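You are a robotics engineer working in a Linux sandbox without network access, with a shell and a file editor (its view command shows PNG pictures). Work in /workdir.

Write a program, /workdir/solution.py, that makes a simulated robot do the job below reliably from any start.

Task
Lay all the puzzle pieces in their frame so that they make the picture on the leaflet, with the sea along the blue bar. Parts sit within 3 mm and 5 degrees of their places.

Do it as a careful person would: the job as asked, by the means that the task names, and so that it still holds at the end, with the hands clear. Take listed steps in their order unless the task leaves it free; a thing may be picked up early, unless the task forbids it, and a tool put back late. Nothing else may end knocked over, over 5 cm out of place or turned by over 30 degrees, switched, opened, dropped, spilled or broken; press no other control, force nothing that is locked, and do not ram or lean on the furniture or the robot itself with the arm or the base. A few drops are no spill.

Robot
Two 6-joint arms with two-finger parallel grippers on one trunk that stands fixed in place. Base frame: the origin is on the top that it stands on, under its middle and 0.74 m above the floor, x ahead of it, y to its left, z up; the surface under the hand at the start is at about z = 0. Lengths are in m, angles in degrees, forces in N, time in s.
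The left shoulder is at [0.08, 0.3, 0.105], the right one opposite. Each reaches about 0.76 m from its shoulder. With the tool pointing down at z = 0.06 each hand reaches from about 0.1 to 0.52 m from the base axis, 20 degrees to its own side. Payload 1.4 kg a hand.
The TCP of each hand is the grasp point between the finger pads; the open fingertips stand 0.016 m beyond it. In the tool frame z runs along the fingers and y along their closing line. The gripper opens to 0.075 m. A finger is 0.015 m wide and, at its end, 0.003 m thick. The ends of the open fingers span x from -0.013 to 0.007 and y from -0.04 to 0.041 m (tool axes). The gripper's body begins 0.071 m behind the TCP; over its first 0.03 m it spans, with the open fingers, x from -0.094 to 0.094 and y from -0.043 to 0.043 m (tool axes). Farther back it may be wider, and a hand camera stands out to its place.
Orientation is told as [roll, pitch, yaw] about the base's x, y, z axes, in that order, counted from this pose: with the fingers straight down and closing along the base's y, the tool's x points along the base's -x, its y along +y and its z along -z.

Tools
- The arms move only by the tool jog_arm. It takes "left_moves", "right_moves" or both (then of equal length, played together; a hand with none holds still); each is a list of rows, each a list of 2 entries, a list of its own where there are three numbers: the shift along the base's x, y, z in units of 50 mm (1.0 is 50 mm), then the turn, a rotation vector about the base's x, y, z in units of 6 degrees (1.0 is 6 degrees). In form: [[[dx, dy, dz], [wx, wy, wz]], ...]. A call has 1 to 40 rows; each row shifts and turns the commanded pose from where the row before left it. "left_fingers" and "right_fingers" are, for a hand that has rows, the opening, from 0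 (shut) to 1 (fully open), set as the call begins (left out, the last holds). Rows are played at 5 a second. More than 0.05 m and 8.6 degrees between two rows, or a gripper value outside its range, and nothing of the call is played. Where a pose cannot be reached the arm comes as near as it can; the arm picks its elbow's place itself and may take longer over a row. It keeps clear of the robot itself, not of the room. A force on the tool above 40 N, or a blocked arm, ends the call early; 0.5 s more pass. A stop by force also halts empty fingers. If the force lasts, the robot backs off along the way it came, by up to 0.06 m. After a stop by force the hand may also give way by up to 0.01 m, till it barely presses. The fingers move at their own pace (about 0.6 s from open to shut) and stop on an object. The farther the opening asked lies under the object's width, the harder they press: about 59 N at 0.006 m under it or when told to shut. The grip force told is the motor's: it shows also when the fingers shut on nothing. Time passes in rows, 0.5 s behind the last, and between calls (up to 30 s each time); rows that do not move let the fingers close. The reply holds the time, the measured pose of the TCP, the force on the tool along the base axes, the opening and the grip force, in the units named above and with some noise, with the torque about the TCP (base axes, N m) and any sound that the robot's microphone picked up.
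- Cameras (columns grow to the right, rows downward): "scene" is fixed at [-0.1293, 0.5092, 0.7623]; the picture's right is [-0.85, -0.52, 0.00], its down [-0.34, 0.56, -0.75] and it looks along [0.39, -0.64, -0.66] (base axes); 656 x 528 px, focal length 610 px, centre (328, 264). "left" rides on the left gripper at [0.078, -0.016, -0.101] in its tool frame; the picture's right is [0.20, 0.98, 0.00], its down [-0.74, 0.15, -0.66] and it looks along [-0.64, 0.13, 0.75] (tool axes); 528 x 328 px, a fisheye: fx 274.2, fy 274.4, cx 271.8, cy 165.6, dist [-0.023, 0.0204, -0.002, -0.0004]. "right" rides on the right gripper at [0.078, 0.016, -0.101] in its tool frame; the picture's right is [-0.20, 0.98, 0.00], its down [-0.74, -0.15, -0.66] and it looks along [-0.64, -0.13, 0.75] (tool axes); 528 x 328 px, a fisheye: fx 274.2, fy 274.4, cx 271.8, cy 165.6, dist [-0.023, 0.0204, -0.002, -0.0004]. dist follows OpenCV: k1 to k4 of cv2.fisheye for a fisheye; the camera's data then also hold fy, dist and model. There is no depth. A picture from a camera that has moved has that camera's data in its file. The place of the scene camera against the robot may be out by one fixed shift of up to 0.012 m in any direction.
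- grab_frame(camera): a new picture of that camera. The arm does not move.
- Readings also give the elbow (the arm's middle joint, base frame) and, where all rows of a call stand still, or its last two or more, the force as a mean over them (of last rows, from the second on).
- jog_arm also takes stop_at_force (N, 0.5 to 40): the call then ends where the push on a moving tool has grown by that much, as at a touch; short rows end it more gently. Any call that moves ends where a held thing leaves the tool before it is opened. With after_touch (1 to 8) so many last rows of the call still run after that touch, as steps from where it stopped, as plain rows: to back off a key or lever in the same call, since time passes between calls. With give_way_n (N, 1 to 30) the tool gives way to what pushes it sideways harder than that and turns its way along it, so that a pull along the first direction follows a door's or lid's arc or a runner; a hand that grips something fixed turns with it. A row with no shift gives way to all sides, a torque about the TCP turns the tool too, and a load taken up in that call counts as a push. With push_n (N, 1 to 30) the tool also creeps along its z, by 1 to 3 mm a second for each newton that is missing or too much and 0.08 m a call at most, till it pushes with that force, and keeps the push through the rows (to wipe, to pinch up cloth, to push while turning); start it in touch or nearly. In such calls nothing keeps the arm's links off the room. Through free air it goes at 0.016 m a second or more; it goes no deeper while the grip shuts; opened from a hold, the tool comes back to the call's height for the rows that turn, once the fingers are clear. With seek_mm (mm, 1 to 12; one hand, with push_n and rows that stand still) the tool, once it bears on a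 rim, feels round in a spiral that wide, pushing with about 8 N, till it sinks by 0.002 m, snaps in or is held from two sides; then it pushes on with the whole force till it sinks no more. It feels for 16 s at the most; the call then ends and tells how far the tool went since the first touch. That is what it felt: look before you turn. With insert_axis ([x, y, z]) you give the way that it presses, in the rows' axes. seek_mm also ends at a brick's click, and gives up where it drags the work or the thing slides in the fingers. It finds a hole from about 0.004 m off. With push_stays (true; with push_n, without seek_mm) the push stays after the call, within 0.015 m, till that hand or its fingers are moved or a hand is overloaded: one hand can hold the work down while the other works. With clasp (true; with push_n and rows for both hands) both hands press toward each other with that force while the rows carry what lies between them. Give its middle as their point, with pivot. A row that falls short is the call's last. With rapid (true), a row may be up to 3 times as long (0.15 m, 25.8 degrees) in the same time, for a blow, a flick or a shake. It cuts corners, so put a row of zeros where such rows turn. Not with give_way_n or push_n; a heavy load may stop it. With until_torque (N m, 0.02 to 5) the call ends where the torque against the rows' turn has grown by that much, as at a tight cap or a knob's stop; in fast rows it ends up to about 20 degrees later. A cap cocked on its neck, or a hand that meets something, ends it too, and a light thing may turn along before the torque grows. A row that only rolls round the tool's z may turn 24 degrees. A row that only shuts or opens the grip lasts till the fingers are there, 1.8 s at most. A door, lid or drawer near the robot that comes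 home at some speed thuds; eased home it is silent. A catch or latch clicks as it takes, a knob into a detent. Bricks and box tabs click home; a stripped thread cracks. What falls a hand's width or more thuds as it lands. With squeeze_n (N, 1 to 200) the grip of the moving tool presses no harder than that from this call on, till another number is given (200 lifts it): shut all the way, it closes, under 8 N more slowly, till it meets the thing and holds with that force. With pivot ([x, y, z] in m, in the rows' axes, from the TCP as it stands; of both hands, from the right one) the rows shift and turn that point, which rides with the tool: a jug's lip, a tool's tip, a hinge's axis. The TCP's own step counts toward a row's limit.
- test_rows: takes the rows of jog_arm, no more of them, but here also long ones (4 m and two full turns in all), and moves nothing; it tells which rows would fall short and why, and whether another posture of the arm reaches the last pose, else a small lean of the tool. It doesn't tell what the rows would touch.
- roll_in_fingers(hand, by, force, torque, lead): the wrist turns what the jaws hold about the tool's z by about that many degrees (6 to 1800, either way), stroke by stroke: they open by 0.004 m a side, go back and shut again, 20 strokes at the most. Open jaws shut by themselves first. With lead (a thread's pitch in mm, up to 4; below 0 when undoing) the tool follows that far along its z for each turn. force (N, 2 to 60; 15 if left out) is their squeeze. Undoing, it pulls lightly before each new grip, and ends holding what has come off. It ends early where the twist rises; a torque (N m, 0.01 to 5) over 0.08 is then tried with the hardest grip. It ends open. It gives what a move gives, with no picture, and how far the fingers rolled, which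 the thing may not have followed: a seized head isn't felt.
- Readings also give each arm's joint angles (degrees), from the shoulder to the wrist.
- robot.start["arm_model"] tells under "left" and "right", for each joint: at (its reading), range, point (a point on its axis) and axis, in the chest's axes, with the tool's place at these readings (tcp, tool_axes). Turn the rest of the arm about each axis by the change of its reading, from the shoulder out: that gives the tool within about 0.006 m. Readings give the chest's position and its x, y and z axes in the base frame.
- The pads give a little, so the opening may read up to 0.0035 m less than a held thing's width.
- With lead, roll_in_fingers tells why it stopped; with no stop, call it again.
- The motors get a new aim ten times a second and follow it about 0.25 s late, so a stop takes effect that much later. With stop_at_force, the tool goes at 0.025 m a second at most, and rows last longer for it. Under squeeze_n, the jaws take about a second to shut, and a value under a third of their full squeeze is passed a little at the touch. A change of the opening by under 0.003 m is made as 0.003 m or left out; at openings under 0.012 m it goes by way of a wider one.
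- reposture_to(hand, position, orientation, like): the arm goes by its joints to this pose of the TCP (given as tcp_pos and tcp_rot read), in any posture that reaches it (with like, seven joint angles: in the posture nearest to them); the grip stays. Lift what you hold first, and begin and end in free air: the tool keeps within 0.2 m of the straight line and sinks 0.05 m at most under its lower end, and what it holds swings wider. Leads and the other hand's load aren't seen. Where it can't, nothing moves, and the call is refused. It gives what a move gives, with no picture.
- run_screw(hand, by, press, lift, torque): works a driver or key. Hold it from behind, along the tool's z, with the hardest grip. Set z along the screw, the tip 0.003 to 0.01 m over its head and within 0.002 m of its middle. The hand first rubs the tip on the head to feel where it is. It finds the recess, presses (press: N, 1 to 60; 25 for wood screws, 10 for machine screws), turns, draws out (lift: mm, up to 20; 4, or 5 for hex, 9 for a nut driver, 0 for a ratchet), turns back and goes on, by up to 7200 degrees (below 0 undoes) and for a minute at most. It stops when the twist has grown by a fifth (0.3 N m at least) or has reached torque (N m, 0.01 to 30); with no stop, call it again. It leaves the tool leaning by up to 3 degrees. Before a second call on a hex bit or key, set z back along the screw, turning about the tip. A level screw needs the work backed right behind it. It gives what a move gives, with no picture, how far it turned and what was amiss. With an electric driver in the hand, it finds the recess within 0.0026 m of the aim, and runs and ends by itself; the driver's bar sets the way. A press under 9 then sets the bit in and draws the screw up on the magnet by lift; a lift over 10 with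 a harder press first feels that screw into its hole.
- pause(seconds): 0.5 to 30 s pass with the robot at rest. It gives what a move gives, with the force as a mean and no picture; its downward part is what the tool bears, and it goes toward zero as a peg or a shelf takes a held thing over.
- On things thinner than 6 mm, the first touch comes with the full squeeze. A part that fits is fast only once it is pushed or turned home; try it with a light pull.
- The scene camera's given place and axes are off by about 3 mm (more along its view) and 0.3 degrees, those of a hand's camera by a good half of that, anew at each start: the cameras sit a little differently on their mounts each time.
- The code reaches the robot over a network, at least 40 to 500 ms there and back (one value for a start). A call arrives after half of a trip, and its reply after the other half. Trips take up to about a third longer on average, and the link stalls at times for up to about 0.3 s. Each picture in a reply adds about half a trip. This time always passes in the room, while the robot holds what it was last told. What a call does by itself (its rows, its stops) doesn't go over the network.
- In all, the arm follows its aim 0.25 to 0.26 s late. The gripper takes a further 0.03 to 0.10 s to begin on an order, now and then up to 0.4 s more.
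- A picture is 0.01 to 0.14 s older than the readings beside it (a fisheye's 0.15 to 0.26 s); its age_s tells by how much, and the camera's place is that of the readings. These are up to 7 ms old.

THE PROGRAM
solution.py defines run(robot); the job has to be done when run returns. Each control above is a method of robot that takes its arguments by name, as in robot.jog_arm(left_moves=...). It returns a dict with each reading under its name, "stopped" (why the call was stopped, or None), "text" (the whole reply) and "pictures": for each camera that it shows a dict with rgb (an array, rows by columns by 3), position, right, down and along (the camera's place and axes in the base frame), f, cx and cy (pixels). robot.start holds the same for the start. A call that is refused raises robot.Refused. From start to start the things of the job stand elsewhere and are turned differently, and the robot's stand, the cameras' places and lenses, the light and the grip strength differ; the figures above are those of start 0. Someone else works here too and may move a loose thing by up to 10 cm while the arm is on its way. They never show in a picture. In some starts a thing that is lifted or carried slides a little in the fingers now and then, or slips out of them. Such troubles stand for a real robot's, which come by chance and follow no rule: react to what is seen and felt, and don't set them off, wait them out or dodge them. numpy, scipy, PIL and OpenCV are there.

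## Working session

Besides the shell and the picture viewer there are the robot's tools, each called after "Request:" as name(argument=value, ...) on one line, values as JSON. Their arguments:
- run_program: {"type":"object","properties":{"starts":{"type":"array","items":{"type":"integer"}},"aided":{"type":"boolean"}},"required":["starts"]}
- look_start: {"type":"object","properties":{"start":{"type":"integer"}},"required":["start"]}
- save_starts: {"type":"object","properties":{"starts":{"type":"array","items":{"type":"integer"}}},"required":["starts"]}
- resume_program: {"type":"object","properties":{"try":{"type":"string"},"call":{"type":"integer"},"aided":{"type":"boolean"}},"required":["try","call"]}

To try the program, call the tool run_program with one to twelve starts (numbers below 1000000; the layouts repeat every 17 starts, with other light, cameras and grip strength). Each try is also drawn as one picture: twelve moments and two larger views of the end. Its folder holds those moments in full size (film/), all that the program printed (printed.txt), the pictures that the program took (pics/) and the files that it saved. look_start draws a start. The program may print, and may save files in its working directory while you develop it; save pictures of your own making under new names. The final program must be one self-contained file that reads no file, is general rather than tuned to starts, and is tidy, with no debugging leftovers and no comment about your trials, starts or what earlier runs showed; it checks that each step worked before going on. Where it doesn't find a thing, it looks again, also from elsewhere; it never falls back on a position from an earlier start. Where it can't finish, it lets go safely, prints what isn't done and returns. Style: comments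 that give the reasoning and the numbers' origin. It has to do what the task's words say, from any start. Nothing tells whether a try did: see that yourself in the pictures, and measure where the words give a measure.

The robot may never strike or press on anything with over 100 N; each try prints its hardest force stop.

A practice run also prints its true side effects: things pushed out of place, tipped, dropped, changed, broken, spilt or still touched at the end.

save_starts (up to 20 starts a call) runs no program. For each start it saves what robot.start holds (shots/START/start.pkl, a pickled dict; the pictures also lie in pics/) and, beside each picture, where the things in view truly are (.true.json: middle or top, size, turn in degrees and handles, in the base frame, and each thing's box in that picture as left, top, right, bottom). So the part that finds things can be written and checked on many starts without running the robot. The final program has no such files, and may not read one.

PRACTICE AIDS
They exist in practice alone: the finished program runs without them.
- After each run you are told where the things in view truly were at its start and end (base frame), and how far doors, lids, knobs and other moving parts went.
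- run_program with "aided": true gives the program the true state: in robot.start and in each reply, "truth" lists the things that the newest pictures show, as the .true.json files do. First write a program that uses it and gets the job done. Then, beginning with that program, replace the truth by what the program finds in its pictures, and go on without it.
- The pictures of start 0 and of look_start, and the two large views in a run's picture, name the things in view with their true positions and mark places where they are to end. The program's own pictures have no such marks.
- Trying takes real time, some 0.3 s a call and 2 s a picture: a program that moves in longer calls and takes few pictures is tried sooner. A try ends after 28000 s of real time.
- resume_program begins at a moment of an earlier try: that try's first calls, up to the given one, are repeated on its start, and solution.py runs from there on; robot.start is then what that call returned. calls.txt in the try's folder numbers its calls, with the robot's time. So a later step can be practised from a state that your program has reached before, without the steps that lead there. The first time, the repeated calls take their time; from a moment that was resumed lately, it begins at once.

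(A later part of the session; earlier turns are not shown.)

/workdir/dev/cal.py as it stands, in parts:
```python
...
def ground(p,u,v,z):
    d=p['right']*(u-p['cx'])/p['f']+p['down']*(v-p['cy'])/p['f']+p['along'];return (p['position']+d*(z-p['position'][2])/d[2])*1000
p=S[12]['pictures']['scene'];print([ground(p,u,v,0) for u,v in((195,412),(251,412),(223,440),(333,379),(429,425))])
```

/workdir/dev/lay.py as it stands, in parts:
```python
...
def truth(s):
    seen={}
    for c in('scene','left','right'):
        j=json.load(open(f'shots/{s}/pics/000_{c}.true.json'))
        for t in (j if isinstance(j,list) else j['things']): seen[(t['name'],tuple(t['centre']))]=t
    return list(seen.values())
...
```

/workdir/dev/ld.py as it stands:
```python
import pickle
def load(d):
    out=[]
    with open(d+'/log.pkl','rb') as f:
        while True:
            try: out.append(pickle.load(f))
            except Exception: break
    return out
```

View /workdir/dev/a.png

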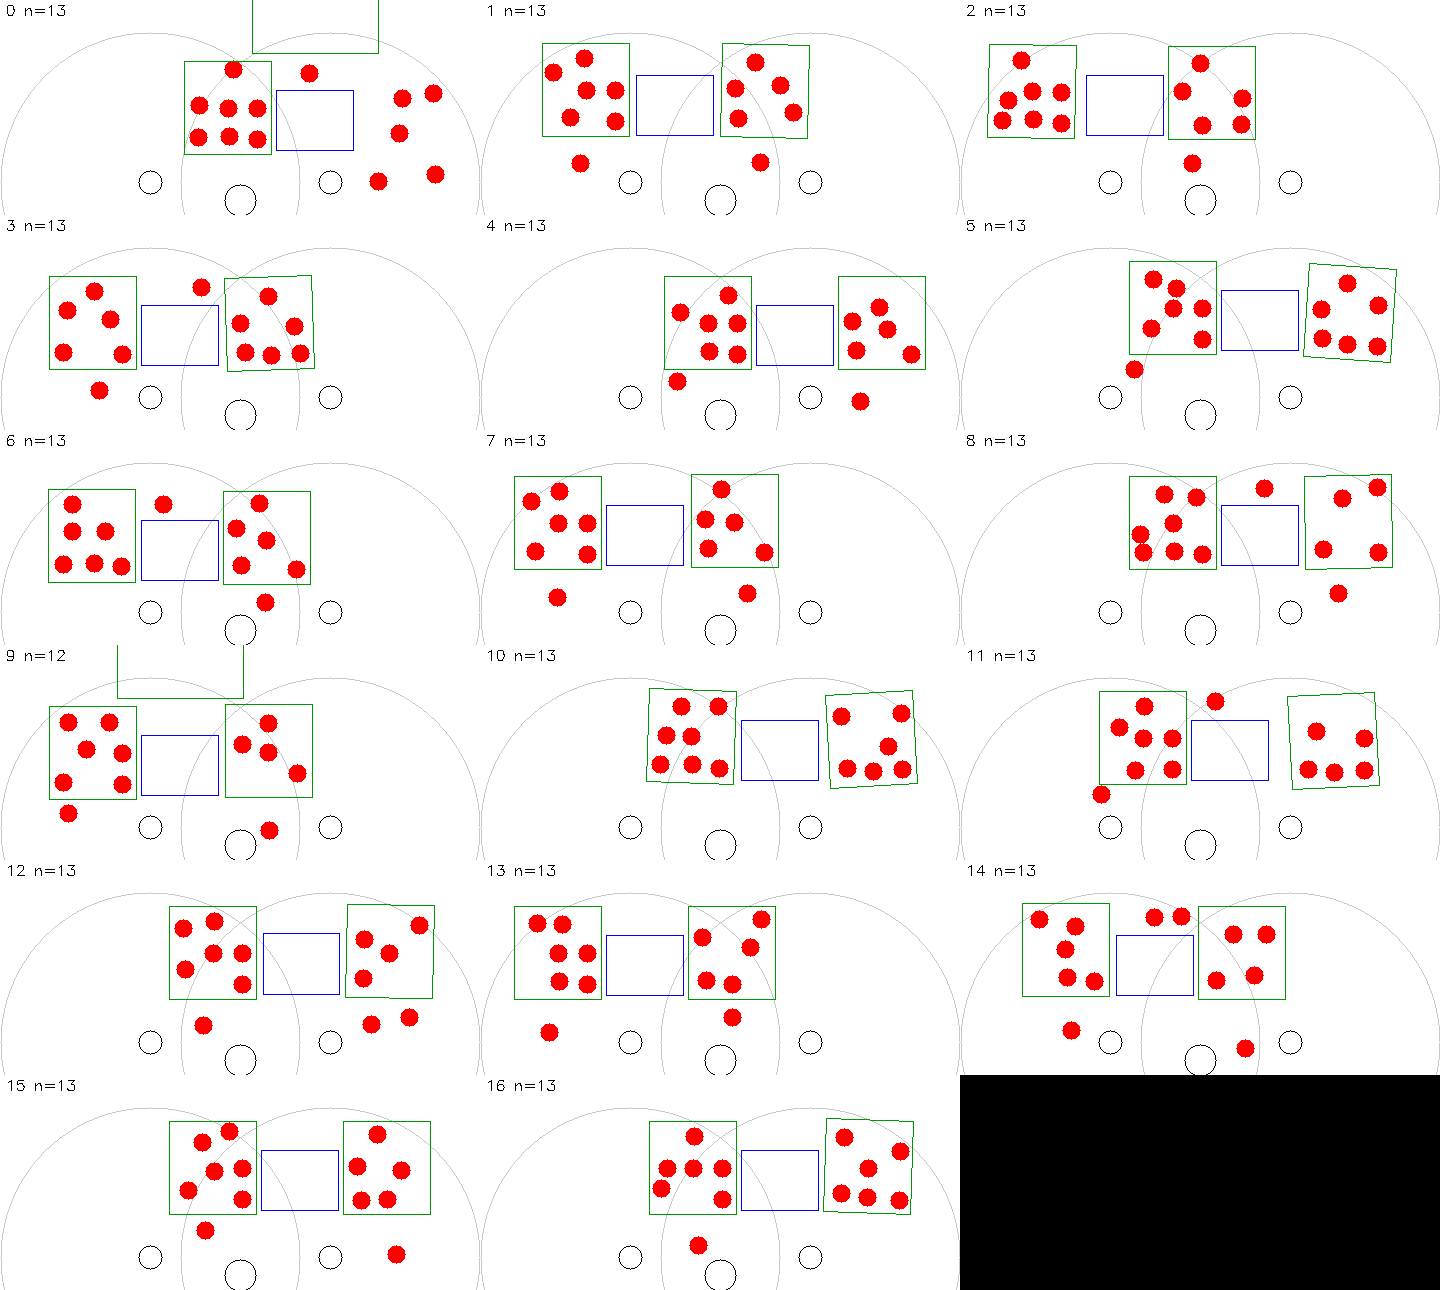

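```bash
mkdir -p /workdir/src; cd /workdir; cat > src/a_model.py <<'E'
"""Lay the 13 pieces of the seaside puzzle in their frame, sea along the blue bar.

The cut and the print of the puzzle are kept as a drawing. Pieces and frame are
found by matching that drawing to the pictures, and measured by fitting its
edges. The arms' readings are too coarse for the 1.2 mm gap between pieces, so
each piece is taken by its knob and lined up with its neighbours in one and the
same picture before it is lowered. A piece that no arm can both fetch and lay is
first set down where that can be done.

Lengths are in mm and angles in degrees; poses are 4 x 4 matrices.
"""
from collections import namedtuple

import cv2
import numpy as np
from scipy.spatial.transform import Rotation

inv = np.linalg.inv
norm = np.linalg.norm


# ------------------------------------------------------------------ geometry

def pose(shift=(0, 0, 0), turn=(0, 0, 0)):
    """A pose from a shift and a rotation vector or matrix."""
    m = np.eye(4)
    m[:3, :3] = turn if np.ndim(turn) == 2 else cv2.Rodrigues(np.radians(turn))[0]
    m[:3, 3] = shift
    return m


def flat(x, y, z, yaw):
    return pose((x, y, z), (0, 0, yaw))


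def euler(axes, angles):
    return Rotation.from_euler(axes, angles, degrees=True).as_matrix()


def moved(m, points):
    return points @ m[:3, :3].T + m[:3, 3]


def yaw_of(m):
    return np.degrees(np.arctan2(m[1, 0] - m[0, 1], m[0, 0] + m[1, 1]))


def tilt_of(m):
    return np.degrees(np.arccos(np.clip(m[2, 2], -1, 1)))


def levelled(m):
    return flat(*m[:3, 3], yaw_of(m))


def at_height(m, z):
    return pose((m[0, 3], m[1, 3], z), m[:3, :3])


def difference(a, b):
    """Shift and rotation vector that lead from pose b to pose a."""
    turn = Rotation.from_matrix(a[:3, :3] @ b[:3, :3].T).as_rotvec(degrees=True)
    return np.r_[a[:3, 3] - b[:3, 3], turn]


def apart(a, b):
    return norm(a[:2, 3] - b[:2, 3])


def unit(v, soft=1e-9):
    return v / (norm(v, axis=-1, keepdims=True) + soft)


def with_z(points, z=0):
    return np.c_[points, np.full(len(points), z)]


# ---------------------------------------------------------------- the puzzle
# Sizes and colours are measured in close pictures of the puzzle and its leaflet.
# The print is 224 x 168 with its origin at the lower left. Pieces 0 to 11 run
# row by row from there, 12 is the round sun. A piece's pose is that of its top
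# face under the knob; the frame's is that of the middle of the finished picture.

PITCH, THICKNESS, GAP = 56, 6, 1.2
KNOB_RADIUS, KNOB_HEIGHT = 6.5, 18
SUN, SUN_MIDDLE, SUN_RADIUS = 12, (168, 112), 16
PIECES = range(13)
FRAME, FRAME_TOP = 13, 14
FRAME_INNER, FRAME_OUTER = (-112.7, -84.7, 112.7, 84.7), (-126.9, -101.8, 126.9, 98.9)
BLUE_BAR = (-112.7, -101.8, 112.7, -84.7)
WOOD, BAR_BLUE, SIDE_BROWN = (175, 128, 78), (60, 115, 200), (60, 50, 40)

# Half a tab as (along the side, outward), and for each joint (piece with the
# tab, piece with the notch) the tab's offset from the side's middle and its scale.
TAB = np.array([(6.3, 0), (3.6, 1.8), (6.05, 6), (5.25, 9.7), (2.1, 11.55)])
JOINTS = {(1, 0): (5, 1.14), (2, 1): (-5, 1), (3, 2): (-5, 1), (4, 5): (-5, 1),
          (5, 6): (-2.5, 1), (6, 7): (-5, 1), (9, 8): (2.5, 1.14), (10, 9): (-2.5, 1.14),
          (11, 10): (2.5, 1), (0, 4): (5, 1.14), (5, 1): (-5, 1), (2, 6): (-5, 1),
          (7, 3): (5, 1), (4, 8): (-5, 1), (9, 5): (-2.5, 1), (6, 10): (-5, 1.14),
          (11, 7): (5, 1)}


def oval(x, y, a, b):
    t = np.linspace(0, 2 * np.pi, int(12 + 2 * a), endpoint=False)
    return np.c_[x + a * np.cos(t), y + b * np.sin(t)]


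def box(left, low, right, high):
    return np.array([(left, low), (right, low), (right, high), (left, high)])


def stroke(width, *points):
    points = np.array(points)
    sides = unit(np.diff(points, axis=0))[:, ::-1] * (width / 2, -width / 2)
    return [(a + s, b + s, b - s, a - s) for a, b, s in zip(points, points[1:], sides)]


def wave(level, height, period, crest):
    x = np.arange(-4, 230, 2)
    y = level + height * np.cos(2 * np.pi * (x - crest) / period)
    return np.r_[np.c_[x, y], [(228, -4), (-4, -4)]]


def drawing():
    """The print over the sky, as (colour, polygon) from back to front."""
    ray = np.array([(15, -4.1), (42, 0), (15, 4.1)])
    layers = [
        ((250, 145, 30), [ray @ euler("z", a)[:2, :2] + SUN_MIDDLE for a in range(0, 360, 30)]),
        ((245, 205, 40), [oval(*SUN_MIDDLE, SUN_RADIUS, SUN_RADIUS)]),
        # Cloud, kite and birds.
        ((240, 238, 235), [oval(15.8, 142.8, 10.4, 8.2), oval(29.1, 149.15, 12.6, 10.4),
                           oval(45, 142.8, 10.1, 8.25), oval(30.2, 138.1, 10.35, 8.5)]),
        ((80, 50, 130), stroke(1.6, (87.6, 127.8), (80.7, 117.5), (87.45, 109.2), (73.9, 97.3))),
        ((135, 60, 160), [[(82.95, 161.1), (98.6, 151.1), (87.6, 127.4), (69.4, 147.9)]]),
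        ((35, 45, 60), [part for x, y in ((132.15, 157.7), (206.15, 154.5))
                        for part in stroke(1.7, (x - 9, y), (x - 4.45, y + 3.65), (x, y),
                                           (x + 4.45, y + 3.65), (x + 9, y))]),
        # Sea, island and boat.
        ((55, 160, 200), [wave(70.47, 2.4, 32.05, 119.9)]),
        ((35, 125, 195), [wave(47.03, 3.05, 37.42, 139.9)]),
        ((30, 90, 170), [wave(20.2, 3, 44.8, 114.2)]),
        ((238, 210, 135), [oval(14.63, 0.18, 59.5, 50.3)]),
        ((220, 50, 45), [[(71.44, 57), (129.6, 56.5), (118.7, 40.15), (83, 40.15)]]),
        ((240, 238, 235), [[(75.8, 60.1), (102, 60), (102.1, 104.5)]]),
        ((235, 200, 35), [[(105.2, 60), (125.5, 60.2), (105.3, 95.4)]]),
        # Two fish and their eyes.
        ((250, 160, 45), [oval(147.85, 15.1, 11.3, 6.85), [(138.9, 15), (128.6, 23), (128.6, 7.2)]]),
        ((250, 115, 165), [oval(197.1, 37.05, 11.3, 6.85), [(206.2, 37), (216.4, 45), (216.4, 29)]]),
        ((35, 45, 60), [oval(153.75, 16.7, 1.4, 1.4), oval(191.3, 38.6, 1.25, 1.25)])]
    # The plant: five pairs of leaves, dark and light by turns, and the stem.
    for i, (y, w, low, tip, high) in enumerate((
            (43.74, 25.96, 1.7, 15.2, 11.5), (54.76, 22.76, 3.5, 16, 11.8),
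            (67.26, 19.76, 2.1, 15.3, 11.1), (78.5, 16.67, 3, 16, 11.5),
            (90.5, 13.46, 2.5, 15.6, 11.8))):
        leaf = np.array([(0, 0), (0.7 * w, low), (w, tip), (0.33 * w, high)])
        layers.append(((105, 175, 70) if i % 2 else (50, 135, 60),
                       [leaf * (side, 1) + (24.6, y) for side in (1, -1)]))
    layers.append(((35, 115, 50), stroke(2.5, (24.5, 28), (24.5, 100.8))))
    return [(colour, np.array(shape)) for colour, shapes in layers for shape in shapes]


def painted(per_mm):
    y = np.arange(168 * per_mm)[:, None, None] / per_mm
    sky = np.array((205, 228, 240)) - (y - 70) / 98 * np.array((95, 38, 10))
    image = np.repeat(sky.clip(0, 255).astype(np.uint8), 224 * per_mm, axis=1)
    for colour, shape in DRAWING:
        cv2.fillPoly(image, [np.int32(np.round(shape * per_mm * 16))], colour, shift=4)
    return image


DRAWING = drawing()
PRINT = painted(8)


def print_colour(points):
    x, y = np.clip(points * 8 + 0.5, 0, np.array(PRINT.shape[1::-1]) - 1).astype(int).T
    return PRINT[y, x].astype(float)


def middle(k):
    return np.array(SUN_MIDDLE if k == SUN else ((k % 4 + 0.5) * PITCH, (k // 4 + 0.5) * PITCH))


def home(k):
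    """Where piece k belongs, in the frame's axes."""
    return flat(*(middle(k) - (112, 84)), 0, 0)


def outline(k):
    """The rim of piece k, anticlockwise about its knob: half a gap inside the cut."""
    if k == SUN:
        return oval(0, 0, SUN_RADIUS - GAP / 2, SUN_RADIUS - GAP / 2)
    cut = []
    for out, step in zip(np.array(((0, -1), (1, 0), (0, 1), (-1, 0))), (-4, 1, 4, -1)):
        along = np.array((-out[1], out[0]))
        corner = PITCH / 2 * (out - along)
        if np.allclose(corner + middle(k), SUN_MIDDLE):
            cut += [corner + SUN_RADIUS * (along * np.sin(a) - out * np.cos(a))
                    for a in np.linspace(0, np.pi / 2, 9)]
        else:
            cut.append(corner)
        for joint, way in (((k, k + step), 1), ((k + step, k), -1)):
            if joint in JOINTS:
                offset, scale = JOINTS[joint]
                cut += [out * (PITCH / 2 + way * u) + along * v + abs(along) * offset
                        for v, u in np.r_[TAB * (-1, 1), TAB[::-1]] * scale]
    after = unit(np.roll(cut, -1, 0) - cut)[:, ::-1] * (1, -1)
    before = np.roll(after, 1, 0)
    return cut - GAP / 2 * (before + after) / (1 + (before * after).sum(1, keepdims=True))


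def neighbours(k):
    return [j for j in PIECES if 0 < norm(middle(j) - middle(k)) <= PITCH]


def depth_in(polygon, points):
    """How far each point lies inside the polygon (below 0: outside)."""
    polygon = np.float32(polygon)
    return np.array([cv2.pointPolygonTest(polygon, (x, y), True) for x, y in points[:, :2].tolist()])


def sampled(line, spacing=1.3, closed=True):
    """Points along a line, kept off its corners, and the line's direction at each."""
    points, ways = [], []
    for a, b in zip(line, np.roll(line, -1, 0) if closed else line[1:]):
        n = max(2, int(norm(b - a) / spacing))
        points += [a + (b - a) * i / n for i in range(1, n)]
        ways += [unit(b - a)] * (n - 1)
    return np.array(points), np.array(ways)


# Edge points with their direction, the colour on their left less that on their
# right, and whether a side wall drops away on their right.
Edges = namedtuple("Edges", "points ways steps walls")


def edges(points, ways, steps, wall=False, z=0):
    return Edges(with_z(points, z), with_z(ways), np.zeros((len(points), 3)) + steps,
                 np.full(len(points), wall))


def joined(parts):
    return Edges(*map(np.concatenate, zip(*parts)))


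def piece_edges(k):
    points, ways = sampled(OUTLINES[k])
    inside = print_colour(points + ways[:, ::-1] * (-1, 1) + middle(k))
    rim = edges(points, ways, inside - SIDE_BROWN, wall=True)
    points, ways = map(np.concatenate, zip(*(sampled(shape) for _, shape in DRAWING)))
    left = ways[:, ::-1] * (-0.5, 0.5)
    steps = print_colour(points + left) - print_colour(points - left)
    keep = (norm(steps, axis=1) > 25) & (depth_in(OUTLINES[k], points - middle(k)) > 2)
    return joined([rim, edges(points[keep] - middle(k), ways[keep], steps[keep])])


def frame_edges():
    parts = []
    for line in (box(*FRAME_OUTER), box(*FRAME_INNER)[::-1]):
        points, ways = sampled(line, 2)
        blue = depth_in(box(*BLUE_BAR), points) > -0.1
        parts.append(edges(points, ways, np.where(blue[:, None], BAR_BLUE, WOOD) - 40, wall=True))
    for end in np.roll(box(*BLUE_BAR), 1, 0).reshape(2, 2, 2):
        parts.append(edges(*sampled(end, closed=False), np.subtract(BAR_BLUE, WOOD)))
    return joined(parts)


OUTLINES = [outline(k) for k in PIECES]
EDGES = [piece_edges(k) for k in PIECES] + [frame_edges()]
# The knob with a margin, for masking what it hides.
KNOB = np.concatenate([with_z(oval(0, 0, KNOB_RADIUS + 2, KNOB_RADIUS + 2)[::3], z)
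                       for z in (0, KNOB_HEIGHT)])


E
cat > src/b_vision.py <<'E'
# -------------------------------------------------------------------- seeing

# RGB to brightness, blue-to-orange and green-to-pink, as a rotation.
OPPONENT = np.float32(unit(np.array([(1, 1, 1), (1, 0, -1), (1, -2, 1)]))).T

# A fitted group of things: its pose and that pose's covariance, and for each
# member its pose in the group, the share of its edges in sight and the share of
# those that were found.
Fit = namedtuple("Fit", "pose covariance places seen found")


class View:
    """A picture, its camera's pose, and a mask of what the hand hides in it."""

    def __init__(self, picture, camera):
        self.lens, self.camera = picture, camera
        self.image = cv2.GaussianBlur(np.float32(picture["rgb"]), (0, 0), 0.5) @ OPPONENT
        self.hidden = np.ones(self.image.shape[:2], np.uint8)
        self.hidden[3:-3, 3:-3] = 0

    def pixels(self, points):
        lens = self.lens
        local = (points - self.camera[:3, 3]) @ self.camera[:3, :3]
        if lens.get("model") == "fisheye":
            r = np.hypot(local[..., 0], local[..., 1]) + 1e-9
            angle = np.minimum(np.arctan2(r, local[..., 2]), 1.6)
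            scale = angle * np.polyval([*lens["dist"][::-1], 1], angle ** 2) / r
        else:
            scale = 1 / np.maximum(local[..., 2], 1)
        focal = (lens["f"], lens.get("fy", lens["f"]))
        return local[..., :2] * scale[..., None] * focal + (lens["cx"], lens["cy"])

    def cover(self, mask, points, margin=1):
        """Mark the convex hull of the points in the mask."""
        hull = cv2.convexHull(np.int32(np.round(self.pixels(points))))
        cv2.fillConvexPoly(mask, hull, 1)
        cv2.polylines(mask, [hull], True, 1, 2 * margin)

    def plan(self, grid, z):
        """The picture laid on the plane at height z, and where that shows nothing."""
        at = self.pixels(np.dstack([grid, np.full(grid.shape[:2], z)]))
        return read(self.image, at), read(self.hidden, at, cv2.INTER_NEAREST) > 0

    def find_edges(self, model, reach):
        """Search across each edge, up to reach pixels either way, for its colour step.

        Gives the pixels found, the edges' normals there and a quality from 0 to 1.
        """
        at = self.pixels(model.points)
        along = unit(self.pixels(model.points + 0.1 * model.ways) - at)
        right = along[:, ::-1] * (-1, 1)
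        offsets = np.arange(-reach - 1, reach + 1.1, 0.5)
        line = at[:, None] + right[:, None] * offsets[:, None]
        profile = sum(read(self.image, line + i * along[:, None], cv2.INTER_CUBIC)
                      for i in (-1, 0, 1)) / 3
        steps, offsets = profile[:, :-4] - profile[:, 4:], offsets[2:-2]
        size = norm(steps, axis=2)
        # Behind a wall that faces away lies ground of any brightness: go by hue there.
        away = np.cross(model.ways, self.camera[:3, 3] - model.points)[:, 2] > 0
        weights = np.where((model.walls & away)[:, None], (0.3, 1, 1), 1)
        alike = (unit(steps * weights[:, None])
                 * unit(model.steps @ OPPONENT * weights)[:, None]).sum(2)
        quality = (alike * size / (size + 15) * np.exp(-0.5 * (offsets / reach) ** 2))[:, 1:-1]
        quality *= (size[:, 1:-1] >= size[:, :-2]) & (size[:, 1:-1] > size[:, 2:])
        rows, best = np.arange(len(at)), quality.argmax(1)
        a, b, c = (size[rows, best + i] for i in range(3))
        offset = offsets[best + 1] + 0.25 * np.clip((a - c) / (a - 2 * b + c - 1e-6), -1, 1)
        return at + right * offset[:, None], right, quality[rows, best]

    def fit(self, guess, places, spread, reaches, models=EDGES):
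        """Fit a group of things, given as {thing: pose in the group}, to the picture.

        spread is how far the guess may be out (3 shifts, 3 turns); reaches are the
        search widths, coarse to fine. Pieces in the frame may each sit off by their
        play. A last unknown takes up the blur that makes bright rims look larger.
        """
        things = list(places)
        play = [(1, 1, 1.2) if FRAME in things and k != FRAME else (1e-3,) * 3 for k in things]
        prior = np.diag(np.r_[spread, np.ravel(play), 0.1] ** -2.0)
        x = np.zeros(len(prior))
        owner = np.concatenate([np.full(len(models[k].points), i) for i, k in enumerate(things)])
        member = np.eye(len(things))[owner]

        def arrange():
            group = guess @ pose(x[:3], x[3:6])
            own = {k: places[k] @ flat(dx, dy, 0, turn)
                   for k, (dx, dy, turn) in zip(things, x[6:-1].reshape(-1, 3))}
            return group, own, joined(
                models[k]._replace(points=moved(group @ m, models[k].points),
                                   ways=models[k].ways @ (group @ m)[:3, :3].T)
                for k, m in own.items())

        group, own, model = arrange()
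        for reach in reaches:
            hidden = self.hidden.copy()
            for k in things:
                if k in PIECES:
                    self.cover(hidden, moved(group @ own[k], KNOB))
            target, normal, quality = self.find_edges(model, reach)
            seen = read(hidden, self.pixels(model.points), cv2.INTER_NEAREST) == 0
            quality *= seen & (quality > 0.25) & (read(hidden, target, cv2.INTER_NEAREST) == 0)
            noise = max(reach / 4, 0.4)

            def misses(points):
                return ((self.pixels(points) - target) * normal).sum(1) + x[-1] * model.walls

            for _ in range(3):
                miss = misses(model.points)
                slope = np.stack([misses(model.points + 0.1 * axis) - miss
                                  for axis in group[:3, :3].T], 1) / 0.1
                local = moved(inv(group), model.points)
                lever = local - np.array([own[k][:3, 3] for k in things])[owner]
                single = np.c_[slope[:, :2], np.radians(np.cross(lever, slope)[:, 2])]
                jacobian = np.c_[slope, np.radians(np.cross(local, slope)),
                                 (member[:, :, None] * single[:, None]).reshape(len(miss), -1),
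                                 model.walls]
                # Neighbouring points share pixels, so each counts as a third.
                weighted = jacobian.T * quality / (1 + (miss / noise) ** 2) ** 2 / noise ** 2 / 3
                covariance = inv(weighted @ jacobian + prior)
                x -= covariance @ (weighted @ miss + prior @ x)
                group, own, model = arrange()
        found = (quality > 0) & (abs(misses(model.points)) < 0.8)
        axes = np.kron(np.eye(2), group[:3, :3])
        return Fit(group, axes @ covariance[:6, :6] @ axes.T, own,
                   dict(zip(things, seen @ member / member.sum(0))),
                   dict(zip(things, found @ member / np.maximum(seen @ member, 1))))


def read(image, at, how=cv2.INTER_LINEAR):
    grid = np.float32(at).reshape(len(at), -1, 2)
    values = cv2.remap(image, grid, None, how, borderMode=cv2.BORDER_REPLICATE)
    return values.reshape(at.shape[:-1] + image.shape[2:])


def camera_of(picture):
    axes = np.array([picture["right"], picture["down"], picture["along"]]).T
    return pose(np.multiply(picture["position"], 1000), Rotation.from_matrix(axes).as_matrix())


def table_grid(cell, centre=(0, 0), radius=np.inf):
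    """Grid points around centre, on the part of the table that the arms reach."""
    low = np.maximum(np.subtract(centre, radius), (-120, -860))
    high = np.minimum(np.add(centre, radius), (640, 860))
    return np.dstack(np.meshgrid(*(np.arange(a, b, cell) for a, b in zip(low, high))))


def hue(colours):
    """The colour's direction, fading out for greys: glare and shade hardly change it."""
    return unit(colours[..., 1:], 8 + 0.06 * colours[..., :1])


class Finder:
    """Rough search of a whole picture for pieces and frame, at any turn."""

    CELL = 2.5      # with 8 degree steps, a rim 35 mm out is at most one cell off
    TURNS = np.arange(0, 360, 8)
    RADIUS = 17     # cells that hold the largest piece

    def __init__(self):
        cells = np.dstack(np.mgrid[-self.RADIUS:self.RADIUS + 1, -self.RADIUS:self.RADIUS + 1])
        self.disc = norm(cells, axis=2) <= self.RADIUS + 0.5
        self.cells = cells[self.disc]
        self.kinds = [(k, turn) for k in range(SUN) for turn in self.TURNS] + [(SUN, 0)]
        templates = np.float32([self.template(*kind) for kind in self.kinds])
        self.weights = norm(templates[..., :6], axis=2) + norm(templates[..., 6:], axis=2)
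        self.weights /= self.weights.sum(1, keepdims=True)
        self.templates = templates.reshape(len(templates), -1)

    def template(self, k, turn):
        """Per cell: the colour gradient of the piece's edges (6 values) and its hue (2)."""
        axes, model = euler("z", turn)[:2, :2], EDGES[k]
        x, y = np.int32(np.round(model.points[:, :2] @ axes.T / self.CELL)).T + self.RADIUS
        left = (model.ways[:, :2] @ axes.T)[:, ::-1] * (-1, 1)
        steps = unit(model.steps @ OPPONENT * (0.5, 1, 1))
        gradient = np.zeros(self.disc.shape + (6,))
        np.add.at(gradient, (y, x), (left[:, :, None] * steps[:, None]).reshape(-1, 6) / len(x))
        rim = (OUTLINES[k] @ axes.T / self.CELL + self.RADIUS) * 16
        inside = cv2.fillPoly(np.zeros(self.disc.shape), [np.int32(rim)], 1, shift=4)[self.disc]
        inside *= norm(self.cells, axis=1) * self.CELL > KNOB_RADIUS + 2
        colours = print_colour(self.cells[:, ::-1] * self.CELL @ axes + middle(k)) @ OPPONENT
        return np.c_[gradient[self.disc], 0.4 * hue(colours) * inside[:, None] / inside.sum()]

    def pieces(self, view, centre=(0, 0), radius=np.inf, z=10):
        """Likely places of pieces, best first, each with its guesses (score, piece, pose)."""
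        grid = table_grid(self.CELL / 2, centre, radius)
        image, hidden = view.plan(grid, z)
        image = cv2.GaussianBlur(image, (0, 0), 1.2)
        dimmed = image * np.float32((0.5, 1, 1))
        gradient = unit(np.dstack([np.gradient(dimmed, axis=1), np.gradient(dimmed, axis=0)]), 3)
        features = (np.dstack([gradient, hue(image)]) * ~hidden[..., None])[::2, ::2]
        grid, shown = grid[::2, ::2], np.float32(~hidden[::2, ::2])
        # Only places with the colour of wood at the height of a knob's top are tried.
        top, covered = view.plan(grid, z + KNOB_HEIGHT - 3)
        busy = cv2.blur(norm(features[..., :6], axis=2), (15, 15)) > 0.2
        spots = np.argwhere((hue(top)[..., 0] > 0.3) & busy & ~covered)
        border = [(self.RADIUS, self.RADIUS)] * 2
        features, shown = np.pad(features, border + [(0, 0)]), np.pad(shown, border)
        scores = np.zeros((len(spots), len(self.kinds)), np.float32)
        for i in range(0, len(spots), 500):
            rows, columns = (spots[i:i + 500, None] + self.cells + self.RADIUS).transpose(2, 0, 1)
            scores[i:i + 500] = (features[rows, columns].reshape(len(rows), -1) @ self.templates.T
                                 / np.maximum(shown[rows, columns] @ self.weights.T, 0.7))
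        best, places = scores.max(1), []
        while len(places) < 30 and best.max(initial=0) > 0.4:
            distance = norm(spots - spots[best.argmax()], axis=1) * self.CELL
            near, guesses = np.flatnonzero(distance < 10), {}
            for kind in np.argsort(-scores[near].max(0))[:30]:
                (k, turn), spot = self.kinds[kind], near[scores[near, kind].argmax()]
                guesses.setdefault(k, (scores[spot, kind], k, flat(*grid[tuple(spots[spot])], z, turn)))
            places.append(list(guesses.values())[:3])
            best[distance < 25] = 0
        return places

    @staticmethod
    def frame(view, centre=(0, 0), radius=np.inf):
        """The likeliest pose of the frame: wood, with a blue bar, on grey. Gives its score too."""
        cell, half = 4, 44
        grid = table_grid(cell, centre, radius)
        image, hidden = view.plan(grid, FRAME_TOP)
        hues = np.pad(hue(image)[..., 0] * ~hidden, half)
        best = (-np.inf, None)
        for turn in range(0, 360, 3):
            template = np.zeros((2 * half + 1,) * 2, np.float32)
            for sides, value in ((np.add(FRAME_OUTER, (-12, -12, 12, 12)), -1), (FRAME_OUTER, 2),
                                 (FRAME_INNER, 0.5), (BLUE_BAR, -4)):
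                corners = box(*sides) @ euler("z", turn)[:2, :2].T / cell + half
                cv2.fillPoly(template, [np.int32(corners * 16)], value, shift=4)
            scores = cv2.matchTemplate(hues, template, cv2.TM_CCORR) / abs(template).sum()
            _, score, _, (x, y) = cv2.minMaxLoc(scores)
            if score > best[0]:
                best = (score, flat(*grid[y, x], FRAME_TOP, turn))
        return best


E
cat src/a_model.py src/b_vision.py > dev/main.py
cat > dev/t_scene.py <<'E'
import sys,time;sys.path.insert(0,'dev')
t0=time.time()
from main import *
import pickle
from lay import truth
np.set_printoptions(precision=2,suppress=True,linewidth=170)
print(time.time()-t0);F=Finder();print(time.time()-t0)
for s in map(int,sys.argv[1:]):
    st=pickle.load(open(f'shots/{s}/start.pkl','rb'));p=st['pictures']['scene'];v=View(p,camera_of(p));T=truth(s)
    t0=time.time();sc,M=F.frame(v);t1=time.time();fr=[t for t in T if 'frame' in t['name']][0]
    f=v.fit(M,{FRAME:np.eye(4)},(8,8,1,.3,.3,3),(5,3,2))
    P=[t for t in T if 'piece' in t['name']];C=np.array([t['centre'][:2] for t in P])*1000
    pl=F.pieces(v);t2=time.time();out=[]
    for g in pl:
        fs=[(v.fit(m,{k:np.eye(4)},(3,3,1,.3,.3,6),(3,2)),k,s_) for s_,k,m in g]
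        f_,k,s_=max(fs,key=lambda a:a[0].found[a[1]]+a[2]);d=norm(C-f_.pose[:2,3],axis=1);j=d.argmin()
        ok='--' if d[j]>25 else 'ok' if (k==12)==('sun' in P[j]['name']) and (k==12 or abs((yaw_of(f_.pose)-P[j]['yaw']+180)%360-180)<10) else 'ID'
        if ok!='--' or s_+f_.found[k]>1.2: out.append(f"{ok}{k}:{s_*100:.0f}/{f_.found[k]*100:.0f}")
    print(s,'fr %.2f'%sc,np.round(f.pose[:2,3]-np.array(fr['centre'][:2])*1000),'%.0f %.2f'%(yaw_of(f.pose),f.found[13]),'t %.1f %.1f %.1f'%(t1-t0,t2-t1,time.time()-t2),len(pl),' '.join(out))
E
python dev/t_scene.py $(seq 0 16)
```

```text
0.8050808906555176
1.0399744510650635
0 fr 0.55 [13. -4.] -90 0.91 t 0.3 2.0 0.4 30 ok2:90/96 ok8:90/100 ok0:89/96 ok7:83/94 ok1:83/92 ok11:81/89 ok9:73/87 ok3:64/85 ok4:63/84 ok10:49/68 --12:73/52
1 fr 0.36 [ 7. -5.] -90 0.66 t 0.4 3.7 0.3 30 ok12:106/100 ok2:92/96 ok8:91/100 ok11:84/91 ok9:83/96 ok0:81/95 ok7:79/93 ok3:72/96 ok6:68/90 ok5:67/85 ok10:64/88 ok4:63/90 ok1:58/68 --12:57/73 ID12:74/77
2 fr 0.57 [10.  4.] -90 0.92 t 0.3 2.4 0.3 30 ok12:97/100 ok1:93/98 ok9:91/99 ok8:86/99 ok3:86/95 ok11:77/90 ok10:75/91 ok2:72/88 ID12:72/60 ok7:71/90 ok5:69/83 --12:67/53 ID12:66/63 ok4:65/90 ok6:55/86
3 fr 0.47 [-1. -7.] -90 0.77 t 0.3 4.1 0.4 30 ok12:100/100 ok1:90/97 ok8:89/98 ok3:87/97 ok9:85/98 ok10:76/92 ok7:72/94 ok5:68/82 --12:68/55 ok4:66/91 ok6:65/93 ok2:59/62
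4 fr 0.54 [-1.  8.] -90 0.93 t 0.4 2.9 0.6 30 ok12:110/100 ok8:94/100 ok2:93/96 ok11:87/93 ok7:83/95 ok1:81/97 ok0:78/97 ok6:76/94 ok3:72/96 ok9:65/80 ok5:61/81 ok4:60/93 ok10:50/57
5 fr 0.54 [-4.  2.] -90 0.92 t 0.4 4.1 0.6 30 ok12:112/100 ok8:93/100 ok1:84/96 ok0:83/96 ok11:80/90 ok2:80/82 ok7:80/95 ok6:70/90 ok5:66/81 ok10:62/89 --12:78/52 ok9:58/75 ok4:58/87 ok3:57/79
6 fr 0.54 [-2.  6.] -90 0.92 t 0.4 3.4 0.6 30 ok12:97/100 ok3:85/98 ok8:81/100 ok10:80/97 ok11:74/91 --2:71/90 ok4:70/94 ok5:69/93 ok7:68/88 ID12:65/55 --6:62/88 ok1:58/63 ok9:56/56
7 fr 0.54 [1. 6.] -90 0.91 t 0.3 2.3 0.3 30 ok12:103/93 ok1:92/99 ok9:91/98 ok8:90/98 ok3:87/96 ok11:78/98 ok2:78/88 ok10:75/92 ok7:75/97 ok4:70/90 ok5:67/85 ok6:65/95 ID12:48/48
8 fr 0.53 [11. -6.] -90 0.92 t 0.3 3.3 0.4 30 ok2:90/96 ok0:89/96 ok8:87/100 ok11:80/92 ok1:76/96 ok7:76/95 ok12:73/67 ok6:71/93 ok5:57/87 ok3:55/92 ok4:52/82
9 fr 0.43 [ 9. -2.] -90 0.80 t 0.3 5.0 0.4 30 ok12:96/100 ok8:84/100 ok0:83/96 ok2:77/77 ok11:69/86 ok7:69/94 ok1:65/85 --12:63/67 ok6:59/90 --12:56/68 --12:53/74 ok9:49/65 ok4:47/82
10 fr 0.57 [-8. -1.] -90 0.92 t 0.4 2.1 0.5 30 ok12:101/100 ok8:91/100 ok2:89/97 ok0:84/94 ok11:81/94 ok1:80/98 ok7:76/94 ok6:75/86 ok5:63/84 ok3:62/88 ok4:61/90 ok10:59/87 ID12:48/35 ID12:75/30
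11 fr 0.56 [30.  2.] -90 0.89 t 0.4 2.7 0.3 25 --12:98/100 --1:76/94 --11:74/84 ok0:71/83 ok5:59/82 --4:56/87 --12:68/55 ID12:61/60 ID12:45/34
12 fr 0.42 [ 2. -6.] -90 0.71 t 0.4 3.0 0.4 30 ok12:110/97 ok8:93/99 ok9:89/98 ok1:88/98 ok0:83/95 ok3:82/95 ok11:81/92 ok7:79/94 ok2:77/87 ok10:75/93 ok6:72/90 ok5:69/82 --12:65/70 ID12:73/58 ok4:60/87 ID12:61/20 --12:44/84 ID12:44/22
13 fr 0.55 [8. 3.] -90 0.92 t 0.4 2.4 0.3 30 ok12:94/100 ok1:92/98 ok8:85/98 ok9:84/100 ok3:83/95 ok10:82/93 ok11:78/91 ok0:77/90 ok2:75/91 ok7:69/89 ok5:66/87 ok4:65/91 --6:61/86 --12:58/65
14 fr 0.35 [-1. -2.] -90 0.64 t 0.3 5.1 0.3 30 ok12:101/100 ok8:89/100 ok2:88/95 ok11:82/90 ok9:78/89 ok0:76/96 ok6:75/88 ok7:60/81 --12:55/74 ok5:50/69 ok4:48/83
15 fr 0.51 [-3.  8.] -90 0.92 t 0.3 2.6 0.3 30 ok8:88/100 ok2:85/98 ok11:84/92 ok7:83/95 ok1:81/93 ok12:79/66 ok0:78/98 ok6:70/93 ok3:62/80 ok5:60/87 ok4:59/92 ok9:50/52 ID12:49/32 ID12:48/34
16 fr 0.59 [-1. -1.] -90 0.92 t 0.4 1.5 0.3 30 ok8:94/100 ok2:85/99 ok7:85/95 ok1:84/98 ok11:83/92 ok3:82/95 ok6:79/88 ok5:72/85 ID12:71/44 ok10:70/91 ok4:67/88
```

```bash
cd /workdir; python - <<'E'
import sys;sys.path.insert(0,'dev')
from ld import load
import glob
n=0;m=0
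for d in sorted(glob.glob('runs/*')):
    L=load(d)
    for i,(name,k,o) in enumerate(L):
        if name=='start' and d.endswith('start0'):
            for s in('left','right'): print([(j['at'],j['range']) for j in o['arm_model'][s]['joints']] if 'joints' in o['arm_model'][s] else o['arm_model'][s])
        if name=='test_rows' and m<3: m+=1;print('TEST',{a:b for a,b in o.items() if a!='truth'})
        if name=='jog_arm' and ('reach' in o['text'] or o['stopped']) and n<3: n+=1;print(d,i,o['stopped'],'|',o['text'][:900])
E
```

```text
{'at': [0.62, 24.73, 0.0, 76.44, 78.93, 88.91, 1.15], 'range': [[-148.0, 173.0], [-88.0, 118.0], [0.0, 0.0], [2.0, 175.0], [-88.0, 88.0], [2.0, 178.0], [-118.0, 118.0]], 'point': [[0.06, 0.3, -0.0409], [0.08, 0.2998, 0.0], [0.08, 0.2998, 0.0], [0.1904, 0.2986, 0.2398], [0.4424, 0.2958, 0.2512], [0.4818, 0.2954, 0.1772], [0.4422, 0.2952, 0.1419]], 'axis': [[0.0, 0.0, -1.0], [0.0108, 0.9999, 0.0], [0.0, 0.0, 0.0], [0.0108, 0.9999, 0.0], [0.0108, 0.9999, 0.0], [0.9999, -0.0108, -0.0017], [0.0019, 0.019, 0.9998]], 'slides': [False, False, False, False, False, False, False], 'tcp': [0.3979, 0.2923, 0.0111], 'tool_axes': [[-1.0, -0.0093, 0.0021], [-0.0093, 0.9998, -0.019], [-0.0019, -0.019, -0.9998]]}
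{'at': [0.58, 25.56, 0.0, 73.93, 81.08, 88.95, 0.88], 'range': [[-148.0, 173.0], [-88.0, 118.0], [0.0, 0.0], [2.0, 175.0], [-88.0, 88.0], [2.0, 178.0], [-118.0, 118.0]], 'point': [[0.06, -0.3, -0.0409], [0.08, -0.2998, 0.0], [0.08, -0.2998, 0.0], [0.1939, -0.2986, 0.2382], [0.4454, -0.2961, 0.257], [0.4842, -0.2957, 0.1826], [0.4443, -0.2955, 0.1477]], 'axis': [[0.0, 0.0, 1.0], [-0.0101, 1.0, 0.0], [0.0, 0.0, 0.0], [-0.0101, 1.0, 0.0], [-0.0101, 1.0, 0.0], [-0.9999, -0.0101, 0.01], [-0.0102, 0.0182, -0.9998]], 'slides': [False, False, False, False, False, False, False], 'tcp': [0.399, -0.2929, 0.0171], 'tool_axes': [[-0.9999, 0.0052, 0.0103], [0.0054, 0.9998, 0.0181], [-0.0102, 0.0182, -0.9998]]}
runs/002_start0 1 None | clock: 1.2
left_tcp_pos: [0.398, 0.2921, 0.116]
left_tcp_rot: [-1.1, 0.1, 0.5]
left_ft_force: [0.0, -0.8, -1.0]
left_ft_torque: [0.03, -0.01, 0.01]
left_gripper_width: 0.0749
left_grip_force: 0.0
left_joint angles: [0.7, 24.7, 0.0, 76.4, 78.9, 88.9, 1.2]
left_elbow: [0.1901, 0.298, 0.3452]
right_tcp_pos: [0.3662, -0.2793, 0.1651]
right_tcp_rot: [1.1, -0.7, 0.4]
right_ft_force: [5.4, -1.3, 3.0]
right_ft_torque: [0.02, -0.07, 0.05]
right_gripper_width: 0.0749
right_grip_force: 0.0
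right_joint angles: [2.9, 17.7, 0.0, 74.8, 86.7, 89.0, 2.6]
right_elbow: [0.16, -0.2951, 0.3568]
right hand out of reach, approached as far as the arm can: row 3 (row 3: joint 4 at its end (1 is at the shoulder); short by 0.018 m and 0.0 degrees)
right joints allow a turn about the tool's z of: [120.0, -120.0]
chest position: [0.0002, 0.0001, 0.1049]
chest axes: [[1.0, 0.0, 0.0], [0.0, 1.0, 0.0], [0.0, 0.0, 1.0]]
runs/002_start0 13 None | clock: 6.7
left_tcp_pos: [0.398, 0.2921, 0.116]
left_tcp_rot: [-1.1, 0.1, 0.5]
left_ft_force: [0.8, 0.1, 0.3]
left_ft_torque: [0.02, -0.01, 0.02]
left_gripper_width: 0.0749
left_grip_force: 0.0
left_joint angles: [0.7, 24.7, 0.0, 76.4, 78.9, 88.9, 1.2]
left_elbow: [0.1901, 0.298, 0.3452]
right_tcp_pos: [0.3158, -0.263, 0.1059]
right_tcp_rot: [-0.3, 16.1, 0.2]
right_ft_force: [-6.4, -1.7, -2.2]
right_ft_torque: [-0.06, -0.07, 0.04]
right_gripper_width: 0.0749
right_grip_force: 0.0
right_joint angles: [6.3, 21.4, 0.0, 88.4, 86.3, 88.6, 5.9]
right_elbow: [0.1761, -0.2869, 0.351]
right hand out of reach, approached as far as the arm can: row 3 (row 3: joint 4 at its end (1 is at the shoulder); short by 0.003 m and 1.0 degrees)
right joints allow a turn about the tool's z of: [110.0, -120.0]
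chest position: [0.0002, 0.0001, 0.1049]
chest axes: [[1.0, 0.0, 0.0], [0.0, 1.0, 0.0], [0.0, 0.0, 1.0
runs/002_start0 16 stopped in row 6 (right hand): the force on the tool passed its limit at 40 N (the readings are from after the stop); the commanded pose is now the measured one | clock: 8.5
left_tcp_pos: [0.398, 0.2919, 0.116]
left_tcp_rot: [-1.1, 0.1, 0.5]
left_ft_force: [-0.2, -0.5, 0.1]
left_mean force: [-0.31, -0.35, -0.41]
left_ft_torque: [-0.01, 0.0, 0.02]
left_gripper_width: 0.0749
left_grip_force: 0.1
left_joint angles: [0.7, 24.7, 0.0, 76.4, 78.9, 88.9, 1.2]
left_elbow: [0.1901, 0.298, 0.3452]
right_tcp_pos: [0.323, -0.2615, 0.0253]
right_tcp_rot: [0.8, -0.4, 0.0]
right_ft_force: [-4.8, -1.0, 0.8]
right_mean force: [5.59, 1.01, 5.33]
right_ft_torque: [-0.02, -0.09, -0.02]
right_gripper_width: 0.0749
right_grip_force: 0.1
right_joint angles: [6.7, 11.9, 0.0, 114.6, 53.0, 89.2, 6.8]
right_elbow: [0.1342, -0.2909, 0.363]
right joints allow a turn about the tool's z of: [110.0, -130.0]
chest position: [0.0002, 0.0001, 0.1049]
chest axes: [[1.0, 0.0, 0.0], [0.0, 1.0, 0.0], [0.0, 0.0, 1.0]]
stops so far: 1, the hardest at 40 N
stopped in row 6 (right hand): th
```

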